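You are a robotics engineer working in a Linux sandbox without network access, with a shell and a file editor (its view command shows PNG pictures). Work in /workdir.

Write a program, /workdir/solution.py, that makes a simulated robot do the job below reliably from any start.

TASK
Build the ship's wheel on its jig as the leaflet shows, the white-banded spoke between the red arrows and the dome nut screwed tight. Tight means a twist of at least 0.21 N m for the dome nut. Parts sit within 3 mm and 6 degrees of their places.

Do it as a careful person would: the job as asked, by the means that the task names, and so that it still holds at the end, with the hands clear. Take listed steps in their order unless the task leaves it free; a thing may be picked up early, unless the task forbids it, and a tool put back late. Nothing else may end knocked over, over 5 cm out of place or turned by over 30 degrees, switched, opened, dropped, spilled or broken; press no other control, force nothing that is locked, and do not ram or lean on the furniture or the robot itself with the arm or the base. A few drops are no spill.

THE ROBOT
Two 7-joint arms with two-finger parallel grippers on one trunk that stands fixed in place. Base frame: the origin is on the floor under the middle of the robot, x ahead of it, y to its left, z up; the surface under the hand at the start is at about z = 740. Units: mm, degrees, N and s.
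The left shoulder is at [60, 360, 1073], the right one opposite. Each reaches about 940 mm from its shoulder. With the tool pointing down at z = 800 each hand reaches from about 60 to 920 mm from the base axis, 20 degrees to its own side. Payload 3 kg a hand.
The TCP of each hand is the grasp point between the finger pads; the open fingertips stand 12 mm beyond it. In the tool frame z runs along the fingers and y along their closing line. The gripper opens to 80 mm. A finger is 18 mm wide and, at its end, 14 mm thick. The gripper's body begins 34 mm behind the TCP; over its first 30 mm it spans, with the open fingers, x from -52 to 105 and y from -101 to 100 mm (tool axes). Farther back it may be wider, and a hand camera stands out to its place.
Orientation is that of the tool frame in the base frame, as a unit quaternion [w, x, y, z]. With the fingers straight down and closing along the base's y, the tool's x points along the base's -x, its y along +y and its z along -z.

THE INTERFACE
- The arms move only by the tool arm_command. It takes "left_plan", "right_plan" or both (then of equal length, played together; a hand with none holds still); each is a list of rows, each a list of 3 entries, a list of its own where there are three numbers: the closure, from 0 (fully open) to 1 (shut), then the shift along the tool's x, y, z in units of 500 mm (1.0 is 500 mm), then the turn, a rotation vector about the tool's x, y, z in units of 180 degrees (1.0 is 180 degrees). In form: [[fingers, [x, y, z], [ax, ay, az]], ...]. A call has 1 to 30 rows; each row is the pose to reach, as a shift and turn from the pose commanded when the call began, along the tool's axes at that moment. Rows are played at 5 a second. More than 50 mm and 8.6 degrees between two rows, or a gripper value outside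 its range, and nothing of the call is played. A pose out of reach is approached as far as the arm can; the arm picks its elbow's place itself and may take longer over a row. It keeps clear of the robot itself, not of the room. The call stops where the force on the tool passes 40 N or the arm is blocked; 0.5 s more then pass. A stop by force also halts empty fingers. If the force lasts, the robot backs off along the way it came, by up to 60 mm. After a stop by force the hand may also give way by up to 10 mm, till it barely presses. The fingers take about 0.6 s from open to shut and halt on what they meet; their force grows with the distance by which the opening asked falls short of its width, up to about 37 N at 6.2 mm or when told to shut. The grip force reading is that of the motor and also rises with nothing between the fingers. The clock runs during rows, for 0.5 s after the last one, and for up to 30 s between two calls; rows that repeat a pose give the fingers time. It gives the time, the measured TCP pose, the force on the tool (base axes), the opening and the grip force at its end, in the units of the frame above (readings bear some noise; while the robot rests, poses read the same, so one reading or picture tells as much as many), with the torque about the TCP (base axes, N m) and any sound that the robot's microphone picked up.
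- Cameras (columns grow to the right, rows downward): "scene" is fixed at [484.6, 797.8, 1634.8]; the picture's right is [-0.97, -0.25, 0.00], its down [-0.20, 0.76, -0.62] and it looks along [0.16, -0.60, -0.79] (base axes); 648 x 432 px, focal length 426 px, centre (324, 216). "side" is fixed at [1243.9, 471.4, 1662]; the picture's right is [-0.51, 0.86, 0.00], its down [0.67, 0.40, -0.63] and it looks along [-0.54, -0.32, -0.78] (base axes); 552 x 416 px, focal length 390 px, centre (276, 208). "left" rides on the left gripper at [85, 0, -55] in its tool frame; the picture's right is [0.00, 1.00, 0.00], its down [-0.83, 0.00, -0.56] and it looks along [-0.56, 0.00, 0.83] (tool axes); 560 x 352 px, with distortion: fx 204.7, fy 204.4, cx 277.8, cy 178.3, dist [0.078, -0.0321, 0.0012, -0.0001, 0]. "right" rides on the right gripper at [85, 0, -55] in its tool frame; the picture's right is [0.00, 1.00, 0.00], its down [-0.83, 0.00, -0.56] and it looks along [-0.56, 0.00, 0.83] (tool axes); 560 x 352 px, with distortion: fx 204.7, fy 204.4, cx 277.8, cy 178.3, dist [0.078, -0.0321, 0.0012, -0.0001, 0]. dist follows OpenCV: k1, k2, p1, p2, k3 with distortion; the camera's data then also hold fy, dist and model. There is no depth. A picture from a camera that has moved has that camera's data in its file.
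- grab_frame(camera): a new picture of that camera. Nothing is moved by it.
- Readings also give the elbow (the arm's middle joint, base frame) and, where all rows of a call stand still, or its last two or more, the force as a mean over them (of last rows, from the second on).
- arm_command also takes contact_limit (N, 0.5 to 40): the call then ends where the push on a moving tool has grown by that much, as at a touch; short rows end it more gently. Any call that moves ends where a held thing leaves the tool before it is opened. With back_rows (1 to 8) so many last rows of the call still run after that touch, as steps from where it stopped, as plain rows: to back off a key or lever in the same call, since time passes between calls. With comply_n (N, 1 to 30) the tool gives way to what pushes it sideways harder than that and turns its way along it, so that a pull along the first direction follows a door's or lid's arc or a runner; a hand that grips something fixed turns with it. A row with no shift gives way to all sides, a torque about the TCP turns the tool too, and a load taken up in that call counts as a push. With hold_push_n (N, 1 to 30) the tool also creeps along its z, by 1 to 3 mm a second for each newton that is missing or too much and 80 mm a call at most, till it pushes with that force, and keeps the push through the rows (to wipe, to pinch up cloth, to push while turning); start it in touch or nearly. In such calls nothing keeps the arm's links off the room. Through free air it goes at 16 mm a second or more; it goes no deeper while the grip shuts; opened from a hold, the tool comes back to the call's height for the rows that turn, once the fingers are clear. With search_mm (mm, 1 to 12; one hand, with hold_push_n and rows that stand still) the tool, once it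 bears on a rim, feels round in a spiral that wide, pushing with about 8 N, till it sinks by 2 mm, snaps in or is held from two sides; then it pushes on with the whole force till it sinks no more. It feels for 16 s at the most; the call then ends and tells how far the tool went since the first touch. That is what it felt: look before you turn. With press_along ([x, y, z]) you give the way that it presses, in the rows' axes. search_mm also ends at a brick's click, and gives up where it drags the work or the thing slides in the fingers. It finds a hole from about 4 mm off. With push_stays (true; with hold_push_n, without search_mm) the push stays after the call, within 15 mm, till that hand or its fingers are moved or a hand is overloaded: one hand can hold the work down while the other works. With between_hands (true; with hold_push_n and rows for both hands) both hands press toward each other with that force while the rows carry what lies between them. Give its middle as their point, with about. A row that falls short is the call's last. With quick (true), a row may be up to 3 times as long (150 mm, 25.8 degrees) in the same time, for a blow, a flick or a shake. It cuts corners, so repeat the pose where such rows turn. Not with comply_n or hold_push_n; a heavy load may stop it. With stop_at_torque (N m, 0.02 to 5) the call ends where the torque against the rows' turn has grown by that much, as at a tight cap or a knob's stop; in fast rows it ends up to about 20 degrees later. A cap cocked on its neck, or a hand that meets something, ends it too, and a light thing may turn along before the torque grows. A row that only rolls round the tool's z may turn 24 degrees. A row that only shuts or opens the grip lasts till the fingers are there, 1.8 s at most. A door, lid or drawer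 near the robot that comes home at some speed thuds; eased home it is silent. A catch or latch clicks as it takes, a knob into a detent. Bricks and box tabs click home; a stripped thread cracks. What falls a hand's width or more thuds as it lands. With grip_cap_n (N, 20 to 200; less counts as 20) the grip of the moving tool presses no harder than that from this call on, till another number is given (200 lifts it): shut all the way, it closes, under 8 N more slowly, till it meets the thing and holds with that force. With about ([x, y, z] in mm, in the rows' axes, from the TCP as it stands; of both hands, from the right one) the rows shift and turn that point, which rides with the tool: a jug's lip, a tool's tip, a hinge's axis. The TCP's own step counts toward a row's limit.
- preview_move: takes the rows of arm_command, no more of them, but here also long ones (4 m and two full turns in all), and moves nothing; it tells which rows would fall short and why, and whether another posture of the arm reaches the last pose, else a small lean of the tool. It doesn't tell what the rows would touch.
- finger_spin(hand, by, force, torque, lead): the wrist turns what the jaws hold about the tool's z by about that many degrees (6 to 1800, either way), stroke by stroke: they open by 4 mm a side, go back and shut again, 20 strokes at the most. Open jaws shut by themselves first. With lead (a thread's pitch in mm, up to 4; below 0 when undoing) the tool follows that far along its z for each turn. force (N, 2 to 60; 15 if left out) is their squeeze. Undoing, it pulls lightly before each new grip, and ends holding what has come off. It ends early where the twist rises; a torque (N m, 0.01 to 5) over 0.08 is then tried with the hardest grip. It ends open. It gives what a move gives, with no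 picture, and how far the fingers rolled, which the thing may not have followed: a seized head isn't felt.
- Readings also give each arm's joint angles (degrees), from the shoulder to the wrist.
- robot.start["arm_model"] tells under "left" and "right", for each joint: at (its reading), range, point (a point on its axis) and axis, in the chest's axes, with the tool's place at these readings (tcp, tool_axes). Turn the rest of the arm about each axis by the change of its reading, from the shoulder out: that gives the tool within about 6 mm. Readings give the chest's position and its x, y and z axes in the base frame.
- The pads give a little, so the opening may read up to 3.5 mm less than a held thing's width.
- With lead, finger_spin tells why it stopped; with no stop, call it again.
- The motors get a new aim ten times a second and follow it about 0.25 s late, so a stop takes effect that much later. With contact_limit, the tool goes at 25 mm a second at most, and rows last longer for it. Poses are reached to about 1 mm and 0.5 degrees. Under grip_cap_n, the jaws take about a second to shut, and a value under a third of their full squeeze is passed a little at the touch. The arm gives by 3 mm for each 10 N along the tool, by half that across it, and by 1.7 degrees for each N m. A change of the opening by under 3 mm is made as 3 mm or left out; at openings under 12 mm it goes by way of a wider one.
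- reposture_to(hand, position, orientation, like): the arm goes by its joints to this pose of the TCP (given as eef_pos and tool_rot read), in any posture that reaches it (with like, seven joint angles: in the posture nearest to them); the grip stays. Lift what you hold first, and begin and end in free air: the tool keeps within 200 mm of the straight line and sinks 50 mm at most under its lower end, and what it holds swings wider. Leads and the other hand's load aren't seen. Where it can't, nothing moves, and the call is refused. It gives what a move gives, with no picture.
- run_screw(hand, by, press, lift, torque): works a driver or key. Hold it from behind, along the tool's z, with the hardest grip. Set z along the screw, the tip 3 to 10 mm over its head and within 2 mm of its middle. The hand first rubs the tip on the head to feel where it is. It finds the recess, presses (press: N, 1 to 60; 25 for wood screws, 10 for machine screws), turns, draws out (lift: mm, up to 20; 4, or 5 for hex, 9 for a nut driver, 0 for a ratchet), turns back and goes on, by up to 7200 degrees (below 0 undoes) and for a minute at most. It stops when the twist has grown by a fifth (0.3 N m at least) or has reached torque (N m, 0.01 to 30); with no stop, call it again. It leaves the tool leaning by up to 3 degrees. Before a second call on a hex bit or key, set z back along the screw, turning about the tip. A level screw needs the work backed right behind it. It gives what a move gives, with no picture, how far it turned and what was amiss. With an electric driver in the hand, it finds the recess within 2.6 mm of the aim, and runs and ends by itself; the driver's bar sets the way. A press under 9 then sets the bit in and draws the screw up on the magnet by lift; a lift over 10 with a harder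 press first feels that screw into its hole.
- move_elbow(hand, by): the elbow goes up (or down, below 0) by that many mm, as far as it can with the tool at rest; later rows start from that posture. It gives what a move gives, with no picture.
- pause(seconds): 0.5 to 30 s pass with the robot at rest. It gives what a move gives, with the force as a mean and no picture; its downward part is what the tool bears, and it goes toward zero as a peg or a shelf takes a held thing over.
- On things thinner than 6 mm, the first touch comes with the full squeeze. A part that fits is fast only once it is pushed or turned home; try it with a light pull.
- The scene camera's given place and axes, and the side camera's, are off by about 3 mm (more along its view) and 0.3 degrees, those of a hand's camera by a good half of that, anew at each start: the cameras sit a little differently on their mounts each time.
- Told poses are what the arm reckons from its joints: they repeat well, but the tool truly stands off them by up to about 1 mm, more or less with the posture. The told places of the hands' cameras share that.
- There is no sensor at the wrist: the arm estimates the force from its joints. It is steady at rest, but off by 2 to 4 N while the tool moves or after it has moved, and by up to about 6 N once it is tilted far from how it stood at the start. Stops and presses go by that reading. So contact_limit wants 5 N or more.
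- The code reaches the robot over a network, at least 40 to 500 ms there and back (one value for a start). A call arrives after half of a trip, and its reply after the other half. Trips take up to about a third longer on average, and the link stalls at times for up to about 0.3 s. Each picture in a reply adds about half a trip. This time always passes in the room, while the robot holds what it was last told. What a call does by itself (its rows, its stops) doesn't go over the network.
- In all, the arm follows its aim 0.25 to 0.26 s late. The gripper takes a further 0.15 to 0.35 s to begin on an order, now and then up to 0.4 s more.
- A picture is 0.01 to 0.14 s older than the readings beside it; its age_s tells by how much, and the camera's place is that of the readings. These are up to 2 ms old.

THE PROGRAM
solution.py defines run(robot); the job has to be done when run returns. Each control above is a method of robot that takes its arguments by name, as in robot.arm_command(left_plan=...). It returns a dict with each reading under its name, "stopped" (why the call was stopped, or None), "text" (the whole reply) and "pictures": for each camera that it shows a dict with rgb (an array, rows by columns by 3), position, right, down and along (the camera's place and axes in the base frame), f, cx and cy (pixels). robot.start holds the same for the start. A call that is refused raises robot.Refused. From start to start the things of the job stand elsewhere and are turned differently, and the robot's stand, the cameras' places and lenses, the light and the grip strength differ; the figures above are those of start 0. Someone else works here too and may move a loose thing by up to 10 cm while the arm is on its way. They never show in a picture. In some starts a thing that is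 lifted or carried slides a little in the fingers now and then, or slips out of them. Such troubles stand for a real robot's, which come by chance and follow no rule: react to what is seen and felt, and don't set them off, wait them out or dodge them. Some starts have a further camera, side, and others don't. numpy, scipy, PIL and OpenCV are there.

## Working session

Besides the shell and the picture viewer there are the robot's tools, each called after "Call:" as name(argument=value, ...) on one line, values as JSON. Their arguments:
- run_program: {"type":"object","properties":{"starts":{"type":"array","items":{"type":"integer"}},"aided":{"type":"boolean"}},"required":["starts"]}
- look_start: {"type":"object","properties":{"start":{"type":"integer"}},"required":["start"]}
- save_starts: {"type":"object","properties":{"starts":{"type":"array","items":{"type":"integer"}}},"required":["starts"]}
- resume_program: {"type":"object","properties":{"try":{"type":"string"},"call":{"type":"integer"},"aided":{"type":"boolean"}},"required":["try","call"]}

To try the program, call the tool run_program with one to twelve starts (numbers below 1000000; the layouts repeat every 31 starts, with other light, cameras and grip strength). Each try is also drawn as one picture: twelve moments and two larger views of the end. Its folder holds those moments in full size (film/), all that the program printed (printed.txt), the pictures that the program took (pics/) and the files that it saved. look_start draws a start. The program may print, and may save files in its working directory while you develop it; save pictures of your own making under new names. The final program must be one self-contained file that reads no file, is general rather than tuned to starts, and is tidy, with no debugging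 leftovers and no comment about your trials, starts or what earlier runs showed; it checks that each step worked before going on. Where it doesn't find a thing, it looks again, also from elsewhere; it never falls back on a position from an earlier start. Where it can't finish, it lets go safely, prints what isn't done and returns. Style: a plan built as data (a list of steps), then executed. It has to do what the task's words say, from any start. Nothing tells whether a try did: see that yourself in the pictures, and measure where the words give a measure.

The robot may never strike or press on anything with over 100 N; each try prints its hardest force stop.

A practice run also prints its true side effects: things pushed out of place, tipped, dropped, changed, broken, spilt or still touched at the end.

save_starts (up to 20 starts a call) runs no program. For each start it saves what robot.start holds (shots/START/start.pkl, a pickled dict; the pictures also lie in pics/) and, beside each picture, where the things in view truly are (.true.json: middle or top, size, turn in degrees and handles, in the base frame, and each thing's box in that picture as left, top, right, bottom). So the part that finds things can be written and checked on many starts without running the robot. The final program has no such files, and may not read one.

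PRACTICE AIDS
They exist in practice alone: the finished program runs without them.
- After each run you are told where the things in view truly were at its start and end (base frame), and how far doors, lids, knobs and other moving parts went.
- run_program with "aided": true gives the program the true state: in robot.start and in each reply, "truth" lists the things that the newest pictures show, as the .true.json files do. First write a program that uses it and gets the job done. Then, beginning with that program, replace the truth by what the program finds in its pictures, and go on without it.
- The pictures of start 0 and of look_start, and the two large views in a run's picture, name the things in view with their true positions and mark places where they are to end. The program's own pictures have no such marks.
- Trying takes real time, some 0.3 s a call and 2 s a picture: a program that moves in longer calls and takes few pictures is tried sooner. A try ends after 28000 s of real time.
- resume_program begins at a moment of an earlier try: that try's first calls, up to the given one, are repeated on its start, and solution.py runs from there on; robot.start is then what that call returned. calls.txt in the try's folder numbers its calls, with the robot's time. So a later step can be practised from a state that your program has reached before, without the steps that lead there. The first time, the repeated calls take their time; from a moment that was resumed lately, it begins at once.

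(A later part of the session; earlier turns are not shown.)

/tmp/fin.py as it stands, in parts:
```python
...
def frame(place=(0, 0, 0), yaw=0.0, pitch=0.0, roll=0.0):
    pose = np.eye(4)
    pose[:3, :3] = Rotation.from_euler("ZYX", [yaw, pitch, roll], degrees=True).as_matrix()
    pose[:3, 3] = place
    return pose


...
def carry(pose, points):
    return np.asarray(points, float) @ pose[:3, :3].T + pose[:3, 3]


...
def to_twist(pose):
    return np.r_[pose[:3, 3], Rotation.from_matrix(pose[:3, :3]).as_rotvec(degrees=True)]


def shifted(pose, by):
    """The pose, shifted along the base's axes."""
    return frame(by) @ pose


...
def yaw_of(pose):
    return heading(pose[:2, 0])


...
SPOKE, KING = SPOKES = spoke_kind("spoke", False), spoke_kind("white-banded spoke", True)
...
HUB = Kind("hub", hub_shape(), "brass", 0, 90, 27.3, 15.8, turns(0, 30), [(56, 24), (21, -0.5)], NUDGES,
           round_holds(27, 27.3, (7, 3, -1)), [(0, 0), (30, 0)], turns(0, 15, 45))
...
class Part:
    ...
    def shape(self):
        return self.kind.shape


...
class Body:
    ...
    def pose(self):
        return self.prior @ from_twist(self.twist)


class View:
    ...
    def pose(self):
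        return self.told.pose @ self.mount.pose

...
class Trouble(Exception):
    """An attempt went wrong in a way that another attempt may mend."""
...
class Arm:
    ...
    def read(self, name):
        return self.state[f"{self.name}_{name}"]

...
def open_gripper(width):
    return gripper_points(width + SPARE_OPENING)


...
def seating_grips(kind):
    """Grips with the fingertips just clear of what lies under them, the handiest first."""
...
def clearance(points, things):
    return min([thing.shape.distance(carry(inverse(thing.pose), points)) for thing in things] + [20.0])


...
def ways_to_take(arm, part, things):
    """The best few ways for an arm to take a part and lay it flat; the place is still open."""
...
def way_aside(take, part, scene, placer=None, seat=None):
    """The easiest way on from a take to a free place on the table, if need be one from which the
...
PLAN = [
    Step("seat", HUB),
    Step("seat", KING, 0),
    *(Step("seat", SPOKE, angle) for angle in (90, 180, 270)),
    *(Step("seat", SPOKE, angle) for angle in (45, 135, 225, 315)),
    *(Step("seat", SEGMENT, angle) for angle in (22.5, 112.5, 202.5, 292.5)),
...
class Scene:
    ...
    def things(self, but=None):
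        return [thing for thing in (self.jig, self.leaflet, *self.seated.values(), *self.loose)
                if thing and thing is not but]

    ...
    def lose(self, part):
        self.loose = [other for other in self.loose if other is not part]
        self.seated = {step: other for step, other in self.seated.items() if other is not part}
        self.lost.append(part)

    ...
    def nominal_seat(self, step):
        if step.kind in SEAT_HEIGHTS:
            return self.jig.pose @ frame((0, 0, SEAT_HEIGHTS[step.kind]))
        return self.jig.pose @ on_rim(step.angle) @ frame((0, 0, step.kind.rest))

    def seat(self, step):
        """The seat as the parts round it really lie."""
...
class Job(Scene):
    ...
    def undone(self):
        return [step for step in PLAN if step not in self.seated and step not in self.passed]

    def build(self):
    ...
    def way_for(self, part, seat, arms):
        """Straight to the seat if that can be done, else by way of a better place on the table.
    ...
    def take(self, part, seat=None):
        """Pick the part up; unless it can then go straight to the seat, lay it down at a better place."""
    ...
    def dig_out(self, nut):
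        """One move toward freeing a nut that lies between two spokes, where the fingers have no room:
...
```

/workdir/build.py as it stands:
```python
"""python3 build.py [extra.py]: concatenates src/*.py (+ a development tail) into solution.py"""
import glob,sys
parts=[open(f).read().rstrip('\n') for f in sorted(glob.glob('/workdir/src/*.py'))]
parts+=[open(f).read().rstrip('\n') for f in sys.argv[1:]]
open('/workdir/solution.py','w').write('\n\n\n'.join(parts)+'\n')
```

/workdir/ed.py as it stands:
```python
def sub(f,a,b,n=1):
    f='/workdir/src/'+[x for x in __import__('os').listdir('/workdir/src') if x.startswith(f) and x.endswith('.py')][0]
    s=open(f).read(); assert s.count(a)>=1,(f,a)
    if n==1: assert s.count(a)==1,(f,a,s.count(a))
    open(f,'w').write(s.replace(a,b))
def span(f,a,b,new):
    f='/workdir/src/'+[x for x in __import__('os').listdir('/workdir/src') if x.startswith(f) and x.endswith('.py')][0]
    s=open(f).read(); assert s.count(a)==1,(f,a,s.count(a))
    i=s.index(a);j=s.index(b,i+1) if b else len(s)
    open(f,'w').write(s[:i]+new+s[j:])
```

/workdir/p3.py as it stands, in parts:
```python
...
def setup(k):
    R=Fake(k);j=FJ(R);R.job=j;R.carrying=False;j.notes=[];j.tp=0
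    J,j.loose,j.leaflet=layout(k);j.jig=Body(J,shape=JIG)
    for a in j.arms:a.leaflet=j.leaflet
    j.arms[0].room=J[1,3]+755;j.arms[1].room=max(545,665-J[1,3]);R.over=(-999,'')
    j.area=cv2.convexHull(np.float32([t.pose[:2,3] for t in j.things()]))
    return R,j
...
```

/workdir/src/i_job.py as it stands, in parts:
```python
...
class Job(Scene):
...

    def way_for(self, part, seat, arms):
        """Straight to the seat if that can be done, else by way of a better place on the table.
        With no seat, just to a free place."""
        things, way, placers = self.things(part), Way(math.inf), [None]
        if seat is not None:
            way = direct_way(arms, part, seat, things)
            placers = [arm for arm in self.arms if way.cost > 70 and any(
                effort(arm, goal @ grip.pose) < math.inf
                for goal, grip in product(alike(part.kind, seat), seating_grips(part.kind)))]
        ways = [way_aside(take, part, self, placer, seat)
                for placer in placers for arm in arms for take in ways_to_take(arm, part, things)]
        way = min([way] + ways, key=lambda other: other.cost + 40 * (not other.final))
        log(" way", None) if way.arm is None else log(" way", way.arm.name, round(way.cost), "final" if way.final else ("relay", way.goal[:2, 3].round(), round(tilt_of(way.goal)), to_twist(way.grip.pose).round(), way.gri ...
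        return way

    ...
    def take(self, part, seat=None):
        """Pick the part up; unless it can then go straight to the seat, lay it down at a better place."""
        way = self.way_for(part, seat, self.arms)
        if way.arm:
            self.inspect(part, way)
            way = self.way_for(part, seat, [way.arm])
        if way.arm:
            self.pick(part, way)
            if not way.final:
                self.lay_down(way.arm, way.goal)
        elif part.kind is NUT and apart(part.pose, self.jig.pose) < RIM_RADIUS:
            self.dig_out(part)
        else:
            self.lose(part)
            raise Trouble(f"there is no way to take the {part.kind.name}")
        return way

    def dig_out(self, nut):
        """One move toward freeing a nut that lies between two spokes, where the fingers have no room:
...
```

```bash
cd /workdir && ./R 040; for s in 138 155; do echo "--- $s"; grep -n "STEP seat the hub" -A16 runs/040_start$s/log.txt | grep -v "cmd.*None\|swing" | cut -c1-220 | head -50; done; echo --- 160; grep -n "STEP start the dome" -A120 runs/040_start160/log.txt | grep -v "cmd.*None\|swing" | cut -c1-220 | head -80
```

```text
== 040_start138 |hub !fingers did not get hold of the hub + ?hub(898,-65,740 t0 0.74) |g112.5 B |g292.5 slid |g67.5 B |nut F0.8 |check END []
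== 040_start153 |g112.5 slid |check END []
== 040_start154 |nut F1.1 |check END []
== 040_start155 |hub !fingers did not get hold of the hub + ?hub(742,-122,740 t0 0.90) |g202.5 slid |g67.5 B |check END []
== 040_start156 |g157.5 B |nut F0.6 |check END []
== 040_start157 |s180 !SLIP + drop(r222,z29) ?spo(540,319,751 t0 0.94) |g202.5 !SLIP + drop(r302,z28) ?seg(575,-232,750 t0 0.90) |nut F0.9 |check END []
== 040_start158 |check END []
== 040_start159 |s270 relayr1 + ?seg(681,-179,750 t0 0.93) !spoke is no longer where it was + ?spo(770,354,751 t0 0.87) |s315 relayl34 + ?spo(759,379,751 t0 0.85) |g67.5 B B B |nut F0.4 |check END []
== 040_start160 |nut F1.3 |tighten !dome nut is not seen in its place |nut ?dom(485,118,791 t0 0.78) |check END []
== 040_start161 |g112.5 B B B B |g202.5 slid |g67.5 !SLIP + drop(r119,z43) ?seg(692,-36,755 t72 0.58) relayl108 !segment is no longer where it was + ?seg(692,-37,755 t31 0.81) MOVED spoke ?spo(584,2,763 t0 0.85) |g67.5 relayl30 + ?seg(579,-119,750 t0 0.85) MOVED segment ?seg(525,-220,750 t0 0.84) |g247.5 !SLIP + drop(r392,z29) ?seg(440,-288,750 t0 0.91) B |g337.5 slid B B slid B B B slid B slid |check END []
== 040_start162 |s270 relayl2 + ?seg(578,-119,750 t0 0.86) |s225 relayl4 + ?dom(419,-38,740 t0 0.85) !spoke is no longer where it was + ?spo(434,404,751 t0 0.82) |g67.5 relayr47 + ?seg(440,-177,750 t0 0.84) B |nut F1.1 |check END []
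== 040_start20 |g67.5 B |nut F1.3 |check END []
--- 138
1:STEP seat the hub
2-   elbow 2 reposture_to [ -63. -338. 1375.] [ 400. -425. 1080.]
5-   look 0 left t 3.0
7-   look 1 left t 6.0
9-   look 2 left t 9.6
11-   look 3 left t 13.3
13-   look 4 left t 16.6
14-calibrated left [685.45  70.1  752.     0.     0.    -0.26] [-0.47  1.63 -1.87 -0.09 -0.21  0.08] 0.8914763617997291
16-   look 5 left t 20.3
--
57:STEP seat the hub
62-   look 17 right t 94.9
63-  sight 0.86 [-0.36 -0.14 -0.01 -0.07 -0.01 -0.03]
65-   look 18 right t 99.2
66-  sight 0.89 [0.53 0.25 0.84 0.08 0.03 0.09]
68-   look 19 right t 103.6
69-  sight 0.89 [ 0.11  0.02  0.39 -0.07  0.01  0.04]
70-   lie 0 [905.31 -62.4  743.87  -3.87   8.04  13.41] 0.5516302
71-   lie 30 [908.28 -64.65 745.4    4.46  10.03  12.12] 0.615308
72-   rough [([900.0, -66.0, 732.0, -6.0, 7.0, 12.0], 0.47), ([900.0, -66.0, 731.0, -3.0, 8.0, 29.0], 0.47), ([900.0, -65.0, 728.0, -4.0, 12.0, 44.0], 0.46)]
73- search hub [ 831.93 -134.89] [898.47 -65.38 740.     0.     0.    37.12] 0.74
--- 155
1:STEP seat the hub
2-   elbow 2 reposture_to [ -62. -339. 1375.] [ 400. -425. 1080.]
5-   look 0 left t 2.2
7-   look 1 left t 4.5
9-   look 2 left t 7.4
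11-   look 3 left t 10.4
13-   look 4 left t 12.8
14-calibrated left [684.5  120.25 752.     0.     0.     0.04] [-1.03 -0.83 -3.13 -0.33 -0.18 -0.03] 0.8863334128973198
16-   look 5 left t 15.8
--
56:STEP seat the hub
61-   look 17 right t 78.8
62-  sight 0.9 [-0.75 -0.    0.78 -0.01 -0.08  0.09]
64-   look 18 right t 82.5
65-  sight 0.89 [ 0.83 -0.1   0.1   0.08 -0.11 -0.14]
67-   look 19 right t 86.2
68-  sight 0.9 [-0.71  1.19  1.51  0.13  0.17  0.07]
69-   lie 0 [ 739.46 -131.83  740.41   12.35   -9.88   -5.76] 0.58605844
70-   lie 30 [ 740.82 -130.17  743.63    5.65    3.8   -91.61] 0.670912
71-   rough [([743.0, -119.0, 738.0, 23.0, 18.0, -84.0], 0.5), ([743.0, -118.0, 737.0, 31.0, 14.0, -60.0], 0.42), ([745.0, -124.0, 730.0, 11.0, -14.0, 11.0], 0.42)]
72- search hub [790.11 -93.77] [ 742.78 -122.97  740.      0.      0.      7.38] 0.9
--- 160
698:STEP start the dome nut
699- way left 3 final [290.24  12.43] lean 0 [150.   7. -27.] [139.  21. -31.]
704-   look 74 left t 662.3
705- inspect [-0.91  0.4  -0.43  0.    0.   -0.54] 0.82
706- way left 3 final [289.29  12.72] lean 0 [150.   7. -27.] [139.  21. -31.]
710- down None [ 0.09 -0.08 -0.21 -0.24 -0.09 -0.31] [-0.1, 0.6, -1.8] 34.7
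712- gap 27.7 41.5
713- path 11 [786, 799, 801, 831]
715- brought [ 36.  16.  -5. 140.   3.  24. -33.] 27.7
716-   look 75 left t 673.6
717-  sight 0.79 [ 1.27  0.93 -0.32 -0.04 -0.11 -0.  ]
718-  held [-0.3   0.7   0.35  1.51  0.74 -0.69] 0.8 [] 
720-   cmd left 8 {'contact_limit': 6.0} stopped in row 6 (left hand): the force on the tool changed by as much as was asked; the commanded pose now lies on the row's line, as far along as the tool got
721-  lower STOP [-0.02  0.58  4.99  0.03  0.11 -0.01] [-2.2, 1.5, -3.6]
723-  feel ['the left tool went since the first touch: [-0.1, 0.1, -0.1]']
724-  FELT 1.3
725- spin ['t: 737.2', 'fingers rolled: 720.0', 'strokes: 5'] [485.55 119.87 813.25] 42.5
730-   look 76 left t 743.0
731-  sight 0.86 [-0.21 -0.51 -0.73 -0.01 -0.02  0.08]
732- confirm [ 0.5  -0.3   3.73  1.63 -0.44  0.01] 0.84
733- nominal [ 0.5 -0.3  0. ]
734-STEP tighten the dome nut
737-   look 77 left t 749.2
738- inspect [ 0.15 -0.5   1.55  0.    0.    0.43] 0.77
742- down None [ 0.18  0.54 -0.32  0.06  0.1  -0.02] [0.0, 1.9, -1.4] 34.7
743- spin ['t: 821.9', 'fingers rolled: 1100.0', 'strokes: 7'] [484.6 119.1 808.5] 42.5
744- spin ['t: 859.9', 'fingers rolled: 312.0', 'strokes: 4', 'stopped: the twist at the wrist rose to the torque asked for'] [484.6 119.2 807. ] 42.5
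745- spin ['t: 872.6', 'fingers rolled: 0.0', 'strokes: 2', 'stopped: the twist at the wrist rose to the torque asked for'] [484.7 119.1 807. ] 42.5
749-   look 78 left t 877.1
750-  sight 0.89 [-0.18 -0.83 -0.79 -0.07  0.05  0.11]
751- confirm [-0.18  0.64 -3.32 -2.53  0.73  0.02] 0.76
752-TROUBLE the dome nut is not seen in its place
753:STEP start the dome nut
755-   look 79 left t 883.8
756-  sight 0.86 [-0.72  0.37 -0.04 -0.02 -0.1   0.03]
758-   look 80 left t 887.8
759-  sight 0.84 [ 1.05  0.03  0.01 -0.09 -0.04  0.05]
761-   look 81 left t 891.9
762-  sight 0.86 [ 0.15 -0.92 -0.96 -0.06 -0.05  0.06]
763-   lie 0 [377.14 117.64 765.37  -2.1   12.31 -29.23] 0.024321523
764-   lie 45 [378.67 114.26 775.03  33.77   6.06  -5.77] 0.028530432
765-   lie 90 [378.35 120.93 765.37   7.66  -7.76 -73.1 ] 0.021991767
766-   lie 125 [375.38 119.41 763.84  25.92 -10.39 -67.18] 0.025515836
767-   rough [([485.0, 119.0, 791.0, 0.0, 0.0, 8.0], 0.78), ([485.0, 119.0, 791.0, 0.0, 0.0, 8.0], 0.78), ([485.0, 119.0, 791.0, 0.0, 0.0, 8.0], 0.78)]
768- search dome nut [484.91 119.07] [485.53 118.92 791.44  -0.09   0.06   7.94] 0.78
769-   recheck dome nut loose [ 0.   -0.01 -0.   -0.04  0.01 -0.01] 0.78
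770-   recheck white-banded spoke 0 [-0.29 -0.37 -0.04 -0.45 -0.04 -0.49] 0.79
771-   recheck spoke 90 [-0.38 -0.11  0.68 -1.22 -0.09 -0.07] 0.79
772-   recheck spoke 180 [-0.4   0.54 -0.28 -0.09 -0.02  0.09] 0.82
773-   recheck spoke 270 [-0.19 -0.26 -0.08  0.28 -0.09 -0.02] 0.83
774-   recheck spoke 45 [ 0.16  0.08 -0.62 -0.9  -0.23  0.22] 0.86
775-   recheck spoke 135 [-1.42 -0.23  0.8  -0.1   0.08 -0.27] 0.81
776-   recheck spoke 225 [ 0.35 -0.25  0.12 -0.22 -0.13 -0.02] 0.82
777-   recheck spoke 315 [-0.39 -0.76  0.29 -0.56  0.03 -0.03] 0.83
778-   recheck segment 22.5 [-0.58 -0.87  0.03 -0.    0.43 -0.83] 0.88
779-   recheck segment 112.5 [-0.12 -0.03 -0.34  1.51 -0.6   1.29] 0.9
780-   recheck segment 202.5 [-0.54 -0.49 -0.   -0.63 -0.06 -1.15] 0.91
781-   recheck segment 292.5 [-0.34 -0.15 -0.52 -0.65  0.39 -0.74] 0.91
782-   recheck segment 67.5 [-0.06  1.18  0.   -0.41  0.44  0.08] 0.9
783-   recheck segment 157.5 [-0.99 -0.64 -0.21  0.39  0.79  0.3 ] 0.9
784-   recheck segment 247.5 [ 0.79 -0.4  -0.99 -0.11 -0.37 -0.23] 0.9
785-   recheck segment 337.5 [ 0.01 -0.67 -0.74 -0.82 -0.76 -1.06] 0.89
786-STEP tighten the dome nut
789-   look 82 left t 900.5
790- inspect [-0.95  1.02  0.55  0.    0.   -0.69] 0.68
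794- down None [-0.01  0.15  0.29 -0.01  0.16  0.02] [1.0, -0.2, -0.2] 35.1
795- spin ['t: 918.1', 'fingers rolled: 0.0', 'strokes: 2', 'stopped: the twist at the wrist rose to the torque asked for'] [484.3 119.7 806.9] 42.5
796- spin ['t: 931.1', 'fingers rolled: 0.0', 'strokes: 2', 'stopped: the twist at the wrist rose to the torque asked for'] [484.3 119.7 806.9] 42.5
800-   look 83 left t 935.4
801-  sight 0.84 [ 1.09  0.31 -0.03 -0.13 -0.03  0.03]
802- confirm [-0.45  0.53 -0.06  0.11  1.13 -0.  ] 0.68
803- nominal [-0.45  0.53 -0.  ]
804-STEP check the wheel
806-   look 84 left t 939.7
807-  sight 0.88 [-0.53  0.58  0.27  0.04 -0.11  0.03]
809-   look 85 left t 943.8
810-  sight 0.86 [ 0.87  0.09  0.22 -0.12 -0.03  0.05]
812-   look 86 left t 947.8
813-  sight 0.87 [ 0.16 -1.05 -0.99 -0.06 -0.01  0.1 ]
814-   recheck white-banded spoke 0 [-0.27 -0.3   0.05  0.04 -0.06 -0.53] 0.8
```

```bash
cd /workdir && for s in 138 155; do echo "--- $s"; sed -n 40,58p runs/040_start$s/log.txt | cut -c1-240; done; echo; echo --- 161; grep -n "STEP seat the segment at 337.5" -A140 runs/040_start161/log.txt | grep -v "cmd\|swing\|look\|sight" | cut -c1-200 | head -70
```

```text
--- 138
   look 15 right t 62.2
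room left 828.7553006634464
room right 595.2446993365536
leaflet [281.54   0.99   0.     0.     0.    -4.09] 1.1845684
stock [('spo', 775, 370), ('spo', 877, 387), ('spo', 587, 362), ('spo', 539, 365), ('spo', 693, 372), ('spo', 734, 407), ('whi', 641, 436), ('spo', 486, 366), ('seg', 508, -332), ('seg', 623, -159), ('seg', 777, -257), ('seg', 509, -235), (
 way right 9 final [ 831.32 -135.49] lean 14 [  65.   38. -157.] [  82.   33. -141.]
   swing right [ 0.63  0.04 -0.26  0.03 -0.09 -0.15] [  16.   53.    0.   70.    0.   44. -158.] [  20.   53.   -4.   69.   -3.   45. -157.] None
   cmd right 2 {} None
   look 16 right t 74.7
 inspect [ 0.57  0.64 -1.45  0.    0.    0.1 ] 0.89
 way right 9 final [ 831.93 -134.89] lean 14 [  64.   38. -157.] [  82.   33. -141.]
   cmd right 3 {} None
   cmd right 3 {} None
   cmd right 8 {'contact_limit': 10} None
 down None [ 0.29  0.35  0.32 -0.01 -0.09  0.06] [-0.6, -1.4, 0.8] 34.2
   cmd right 3 {} None
TROUBLE the fingers did not get hold of the hub
STEP seat the hub
   cmd right 3 {} None
--- 155
room left 870.540096145798
room right 545.0
leaflet [265.24   2.87   0.     0.     0.    -2.42] 1.2986733
stock [('spo', 591, 370), ('spo', 775, 420), ('spo', 488, 417), ('spo', 687, 424), ('spo', 546, 480), ('whi', 641, 505), ('spo', 845, 449), ('spo', 731, 467), ('seg', 563, -113), ('seg', 504, -30), ('cap', 790, -244), ('seg', 677, -155), ('
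 way right 7 final [790.42 -93.54] lean 8 [  69.   42. -163.] [  64.   47. -140.]
   swing right [-0.22  0.5  -0.64  0.03 -0.19  0.13] [  20.   50.    0.   73.    0.   49. -164.] [  20.   50.    1.   73.   -3.   50. -162.] None
   cmd right 2 {} None
   look 16 right t 61.7
 inspect [-0.33 -0.21  0.47  0.    0.    0.38] 0.88
 way right 7 final [790.11 -93.77] lean 8 [  70.   42. -164.] [  64.   47. -140.]
   cmd right 3 {} None
   cmd right 3 {} None
   cmd right 8 {'contact_limit': 10} None
 down None [-0.37 -0.15  0.16  0.24 -0.19  0.06] [-1.7, -0.8, 1.0] 34.4
   cmd right 3 {} None
TROUBLE the fingers did not get hold of the hub
STEP seat the hub
   cmd right 3 {} None
   cmd right 3 {} None

--- 161
837:STEP seat the segment at 337.5 degrees
838- way right 3 final [ 524.92 -219.76] lean 0 [137.  14. -28.] [ 61.  54. -33.]
843- inspect [ 0.68 -0.11 -0.88  0.    0.   -0.07] 0.9
844- way right 3 final [ 525.31 -220.32] lean 0 [137.  14. -28.] [ 61.  54. -33.]
848- down None [-0.15 -0.54 -0.18 -0.    0.   -0.11] [0.1, -0.2, 0.6] 32.5
850- gap 25.9 29.9
851- path 16 [786, 786, 786, 799, 800, 800]
853- brought [ 30.  61.   7.  63.  -7.  56. -30.] 25.5
856-  held [  0.4    0.63 -14.71  -1.05   2.41  -0.16] 0.79 [0.33, 0.79, 0.78, 0.33, 0.41] slid
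857-   refresh spoke [-1.16  0.64 -0.23] 0.71
860-  lower STOP [-0.12  0.83 16.59  0.12 -0.11 -0.06] [0.7, -0.2, 0.0]
861-  BLOCKED
865-  held [ 0.02 -0.42  0.12 -2.44  0.83 -0.09] 0.87 [] 
866-   refresh spoke [ 0.07 -0.82 -0.27] 0.76
869-  lower STOP [-0.11  1.02 14.62 -0.18  0.1  -0.09] [1.3, 0.4, -0.3]
870-  BLOCKED
874-  held [-0.07 -0.87  0.55 -6.25  1.34  0.06] 0.82 [] slid
875-   refresh spoke [ 0.19 -0.15  0.12] 0.7
878-  lower STOP [ 0.53  0.58 17.02 -0.11  0.06 -0.  ] [0.0, 0.7, -0.5]
879-  BLOCKED
883-  held [-0.12 -0.19  0.17 -3.2   0.37  0.17] 0.8 [] 
884-   refresh spoke [-0.1  -0.04 -0.07] 0.71
887-  lower STOP [ 0.29  0.2  18.29  0.18 -0.02 -0.26] [0.3, 1.1, -1.7]
888-  BLOCKED
892-  held [-0.21 -0.29  0.14 -2.14 -0.24 -0.04] 0.8 [] 
893-   refresh spoke [-0.19  0.07 -0.07] 0.72
896-  lower STOP [ 0.3   0.85 16.69  0.05 -0.04 -0.21] [0.0, 0.4, -1.3]
897-  BLOCKED
901-  held [-0.01 -0.6   0.03 -3.86 -1.61  0.19] 0.78 [0.78, 0.52, 0.5, 0.66, 0.78] slid
902-   refresh spoke [0.48 0.02 0.26] 0.73
905-  lower STOP [ 0.85  0.2  19.49  0.25 -0.11 -0.2 ] [-0.5, 1.5, -0.9]
906-  BLOCKED
910-  held [-0.22 -0.73  0.33 -3.65  0.29  0.51] 0.79 [] slid
911-   refresh spoke [ 0.1  -0.02 -0.09] 0.7
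914-  lower  [ 0.8  -0.72 -0.04 -0.03 -0.04 -0.22] [1.0, 0.0, 1.5]
921- confirm [ 0.55  0.14 -0.87 -0.25 -1.04 -0.61] 0.89
922-   refresh segment [-0.26 -0.75 -0.08] 0.82
923-   refresh spoke [ 0.54  0.28 -0.45] 0.77
924-   refresh white-banded spoke [ 0.94 -0.35  0.73] 0.77
925- nominal [ 0.28 -0.61 -0.69]
926-STEP check the wheel
938-   recheck hub 0.0 [ 0.33  0.15  0.21  0.12 -0.27 -0.56] 0.81
939-   recheck white-banded spoke 0 [ 0.87 -0.3  -0.29 -0.64 -0.09  0.07] 0.8
940-   recheck spoke 90 [ 0.22  0.09 -0.05 -0.19 -0.07  0.58] 0.81
941-   recheck spoke 180 [-0.2   0.43 -0.25  0.29  0.05  0.16] 0.82
942-   recheck spoke 45 [ 0.46  0.33 -0.47 -0.41  0.22 -0.1 ] 0.84
943-   recheck spoke 135 [-0.62  0.08  0.47 -1.38 -0.04 -0.37] 0.78
944-   recheck spoke 225 [ 0.61 -0.71 -0.02  0.21 -0.31  0.2 ] 0.82
945-   recheck spoke 315 [-0.13 -0.45 -0.23  0.03  0.   -0.24] 0.84
946-   recheck segment 22.5 [ 0.48  1.39 -0.3  -0.4   0.01 -0.17] 0.86
947-   recheck segment 112.5 [ 0.67  0.28 -1.06 -0.39 -1.11 -0.55] 0.88
948-   recheck segment 202.5 [ 0.04 -0.13 -0.16 -0.64 -0.23 -0.73] 0.86
949-   recheck segment 292.5 [-0.83 -1.57 -0.05 -0.17  0.41 -0.81] 0.9
950-   recheck spoke 270 [-1.01 -0.7  -0.09  0.93 -0.04  0.12] 0.82
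951-   recheck segment 67.5 [ 0.93  0.61 -0.23 -0.22  0.23  0.2 ] 0.87
952-   recheck segment 157.5 [ 0.02  0.76 -0.57 -1.07  0.54 -0.01] 0.89
953-   recheck segment 247.5 [ 0.76 -0.89 -0.84  1.17 -0.71  2.15] 0.9
954-   recheck segment 337.5 [ 0.68 -0.7  -0.43 -0.61 -0.83 -1.51] 0.89
955-STEP seat the cap
956- way right 0 final [ 769.67 -225.93] lean 0 [ 80.  44. -50.] [ 85.  44. -47.]
961- inspect [-0.26  0.9  -0.25  0.    0.    0.68] 0.85
962- way right 0 final [ 769.4  -225.03] lean 0 [ 80.  44. -50.] [ 85.  44. -47.]
966- down None [-0.37  0.21 -0.38 -0.    0.   -0.06] [0.2, -1.3, -0.4] 44.1
968- gap 37.4 30.1
969- path 18 [791, 791, 791, 806, 806, 836]
971- brought [ 35.  46.  10.  87. -10.  48. -42.] 37.4
974-  held [ 0.05 -0.7   0.29 -0.04 -0.13  2.37] 0.82 [] 
```

```bash
cd /workdir && cat > p7.py <<'E'
import sys;half=int(sys.argv[1]);sys.argv=['x'];__name__='q'
exec(open('/workdir/p3.py').read())
log=lambda *a,**k:None
rng=np.random.default_rng(half)
tot=Counter();bad=Counter()
for k in range(half,31,2):
    R,j=setup(k)
    for step in (PLAN[0],PLAN[1]):
        p=next(q for q in j.loose if q.kind is step.kind);p0=p.pose.copy();n=0
        for t in range(400):
            a=rng.uniform(0,6.28);d=rng.uniform(30,100)
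            p.pose=shifted(p0,(d*np.cos(a),d*np.sin(a),0))@frame(yaw=rng.uniform(-20,20))
            if clearance(carry(p.pose,p.shape.points),j.things(p))<2: continue
            n+=1;tot[p.kind.name]+=1
            w=j.way_for(p,j.seat(step),j.arms)
            if w.arm is None: bad[p.kind.name]+=1;print(k,p.kind.name,p0[:2,3],p.pose[:2,3],round(yaw_of(p.pose)),[len(ways_to_take(a,p,j.things(p))) for a in j.arms],flush=True)
            if n>=8:break
        p.pose=p0
print(tot,bad)
E
(timeout 550 python3 p7.py 0 > o0.txt & timeout 550 python3 p7.py 1 > o1.txt; wait); cat o0.txt o1.txt
```

```text
22 hub [ 912. -220.] [1010.45 -206.51] -112 [0, 0]
22 hub [ 912. -220.] [ 985.27 -192.29] -86 [0, 0]
22 hub [ 912. -220.] [ 969.94 -164.47] -97 [0, 0]
Counter({'hub': 128, 'white-banded spoke': 128}) Counter({'hub': 3})
25 white-banded spoke [492. 418.] [470.11 444.12] 93 [3, 0]
Counter({'hub': 120, 'white-banded spoke': 120}) Counter({'white-banded spoke': 1})
```

```bash
cd /workdir && cat > /tmp/q.py <<'E'
import sys;sys.argv=['x'];__name__='q'
exec(open('/workdir/p3.py').read())
R,j=setup(25);step=PLAN[1]
p=next(q for q in j.loose if q.kind is KING);print(j.jig.pose[:3,3]);print([(q.kind.name[:3],q.pose[:2,3].round(),round(yaw_of(q.pose))) for q in j.loose if q.pose[1,3]>100])
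p.pose=frame((470.11,444.12,751),93)
for a in j.arms:
    for w in ways_to_take(a,p,j.things(p)):
        print(a.name,w.cost,to_twist(w.grip.pose),w.grip.width,to_twist(w.goal))
        for pl in [None]+j.arms:
            t=time.time();x=way_aside(w,p,j,pl,j.seat(step));print('   ',pl and pl.name,x.cost,None if x.goal is None else to_twist(x.goal),round(time.time()-t,1))
print(j.way_for(p,j.seat(step),j.arms))
print(j.area[:,0])
E
python3 /tmp/q.py
```

```text
[535.  70. 752.]
[('spo', array([586., 415.]), 88), ('spo', array([450., 372.]), -89), ('whi', array([492., 418.]), 90), ('spo', array([732., 451.]), 107), ('spo', array([349., 319.]), -94), ('spo', array([536., 380.]), -93), ('spo', array([650., 388.]), -86), ('spo', array([395., 470.]), 89)]
left 14.796701332654337 [ 59.   0.   4. 180.   0.   0.] 19.6 [  0.    0.  750.7   0.    0.   93. ]
    None 35.71477258081466 [ 440.  -220.   750.7    0.     0.    93. ] 0.3
    left inf None 0.3
    right inf None 0.3
left 15.370194825702422 [ 59.   0.   4.   0. 180.   0.] 19.6 [  0.    0.  750.7   0.    0.   93. ]
    None 48.5636957661384 [ 440.  -220.   750.7    0.     0.    93. ] 0.3
    left inf None 0.3
    right inf None 0.3
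left 17.196716949169144 [ 59.    0.    6.5 180.    0.    0. ] 19.6 [  0.    0.  750.7   0.    0.   93. ]
    None 35.34450385407854 [ 440.  -220.   750.7    0.     0.    93. ] 0.3
    left inf None 0.3
    right inf None 0.3
Way(cost=inf, arm=None, grip=None, goal=None, final=False)
[[ 810.16 -269.08]
 [ 731.61  451.34]
 [ 395.26  470.  ]
 [ 348.95  319.04]
 [ 354.68 -104.03]
 [ 357.   -268.  ]
 [ 617.   -411.  ]]
```

```bash
cd /workdir && python3 - <<'E'
from ed import *
sub('i','''    def way_for(self, part, seat, arms):''','''    def beside(self, part):
        """Another loose part that leaves the fingers no room at this one and can be moved, if there is one."""
        fingers = carry(part.pose @ seating_grips(part.kind)[0].pose, open_gripper(part.kind.width))
        return next((other for other in self.loose if other is not part and clearance(fingers, [other]) < 3
                     and self.way_for(other, None, self.arms).arm), None)

    def way_for(self, part, seat, arms):''')
sub('i','''            self.dig_out(part)
        else:
            self.lose(part)
            raise Trouble(f"there is no way to take the {part.kind.name}")
''','''            self.dig_out(part)
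        elif seat is not None and (neighbour := self.beside(part)):
            self.take(neighbour)
        else:
            self.lose(part)
            raise Trouble(f"there is no way to take the {part.kind.name}")
''')
E
cat > p7.py <<'E'
import sys;half=int(sys.argv[1]);sys.argv=['x'];__name__='q'
exec(open('/workdir/p3.py').read())
log=lambda *a,**k:None
rng=np.random.default_rng(half)
full=list(PLAN);PLAN[2:]=[]
tot=0;bad=0
def trial(k,pose):
    R,j=setup(k);j.loose.remove(h:=next(q for q in j.loose if q.kind is HUB));h.pose=j.nominal_seat(full[0]);j.seated[full[0]]=h
    p=next(q for q in j.loose if q.kind is KING);p.pose=pose
    try: j.build()
    except SystemExit: pass
    print(k,pose[:2,3],'undone',len(j.undone()),R.worst,j.notes,flush=True)
if half: trial(25,frame((470.11,444.12,751),93))
for k in range(half,31,2):
    R,j=setup(k)
    p=next(q for q in j.loose if q.kind is KING);p0=p.pose.copy();n=0
    for t in range(600):
        a=rng.uniform(0,6.28);d=rng.uniform(10,100)
        p.pose=shifted(p0,(d*np.cos(a),d*np.sin(a),0))@frame(yaw=rng.uniform(-20,20))
        if not 0<clearance(carry(p.pose,p.shape.points),j.things(p))<6: continue
        n+=1;tot+=1
        if j.way_for(p,j.seat(full[1]),j.arms).arm is None: bad+=1;trial(k,p.pose.copy())
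        if n>=10:break
print(tot,bad)
E
python3 --version; (timeout 550 python3 p7.py 0 > o0.txt 2>&1 & timeout 550 python3 p7.py 1 > o1.txt 2>&1; wait); cat o0.txt o1.txt | uniq -c | cut -c1-220
```

```text
Python 3.13.15
      1 6 [558.34 448.86] undone 0 (2.5, 'seat the white-banded spoke at 0 degrees', False) ['white-banded spoke at 0/spo:RELAY44']
      1 6 [558.77 445.22] undone 0 (2.5, 'seat the white-banded spoke at 0 degrees', False) ['white-banded spoke at 0/spo:RELAY44']
      1 10 [561.02 436.76] undone 0 (2.5, 'seat the white-banded spoke at 0 degrees', False) ['white-banded spoke at 0/spo:RELAY54']
      1 14 [560.68 381.96] undone 0 (2.5, 'seat the white-banded spoke at 0 degrees', False) ['white-banded spoke at 0/spo:RELAY17', 'white-banded spoke at 0/whi:RELAY69']
      1 20 [613.33 392.08] undone 0 (2.5, 'seat the white-banded spoke at 0 degrees', False) ['white-banded spoke at 0/spo:RELAY58']
      1 22 [709.53 396.21] undone 0 (0.0, 'seat the white-banded spoke at 0 degrees', False) ['white-banded spoke at 0/spo:RELAY38']
      1 22 [757.39 375.91] undone 1 (11.1, 'seat the white-banded spoke at 0 degrees', False) ['white-banded spoke at 0/spo:RELAY17', 'white-banded spoke at 0/spo:RELAY17', 'white-banded spoke at 0/spo:RELAY17', 'white-b
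      1 24 [656.36 419.23] undone 0 (2.5, 'seat the white-banded spoke at 0 degrees', False) ['white-banded spoke at 0/spo:RELAY41']
      1 160 8
      1 25 [470.11 444.12] undone 0 (2.5, 'seat the white-banded spoke at 0 degrees', False) ['white-banded spoke at 0/whi:RELAY25']
      1 1 [565.18 439.39] undone 0 (2.5, 'seat the white-banded spoke at 0 degrees', False) ['white-banded spoke at 0/spo:RELAY17', 'white-banded spoke at 0/whi:RELAY16']
      1 1 [566.78 402.54] undone 0 (2.5, 'seat the white-banded spoke at 0 degrees', False) ['white-banded spoke at 0/spo:RELAY14', 'white-banded spoke at 0/whi:RELAY48']
      1 3 [474.75 500.12] undone 0 (2.0, 'seat the white-banded spoke at 0 degrees', False) ['white-banded spoke at 0/spo:RELAY40']
      1 9 [473.74 473.87] undone 0 (2.0, 'seat the white-banded spoke at 0 degrees', False) ['white-banded spoke at 0/spo:RELAY40']
      1 17 [575.53 385.08] undone 0 (2.5, 'seat the white-banded spoke at 0 degrees', False) ['white-banded spoke at 0/whi:RELAY52']
      1 19 [504.51 373.34] undone 0 (2.5, 'seat the white-banded spoke at 0 degrees', False) ['white-banded spoke at 0/spo:RELAY43', 'white-banded spoke at 0/whi:RELAY54']
      1 27 [663.77 452.08] undone 0 (2.5, 'seat the white-banded spoke at 0 degrees', False) ['white-banded spoke at 0/spo:RELAY54']
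      1 150 7
```

```bash
cd /workdir && python3 build.py devtail.py && python3 final.py /tmp/fin.py
```

```text
unused def run
1941 lines
```

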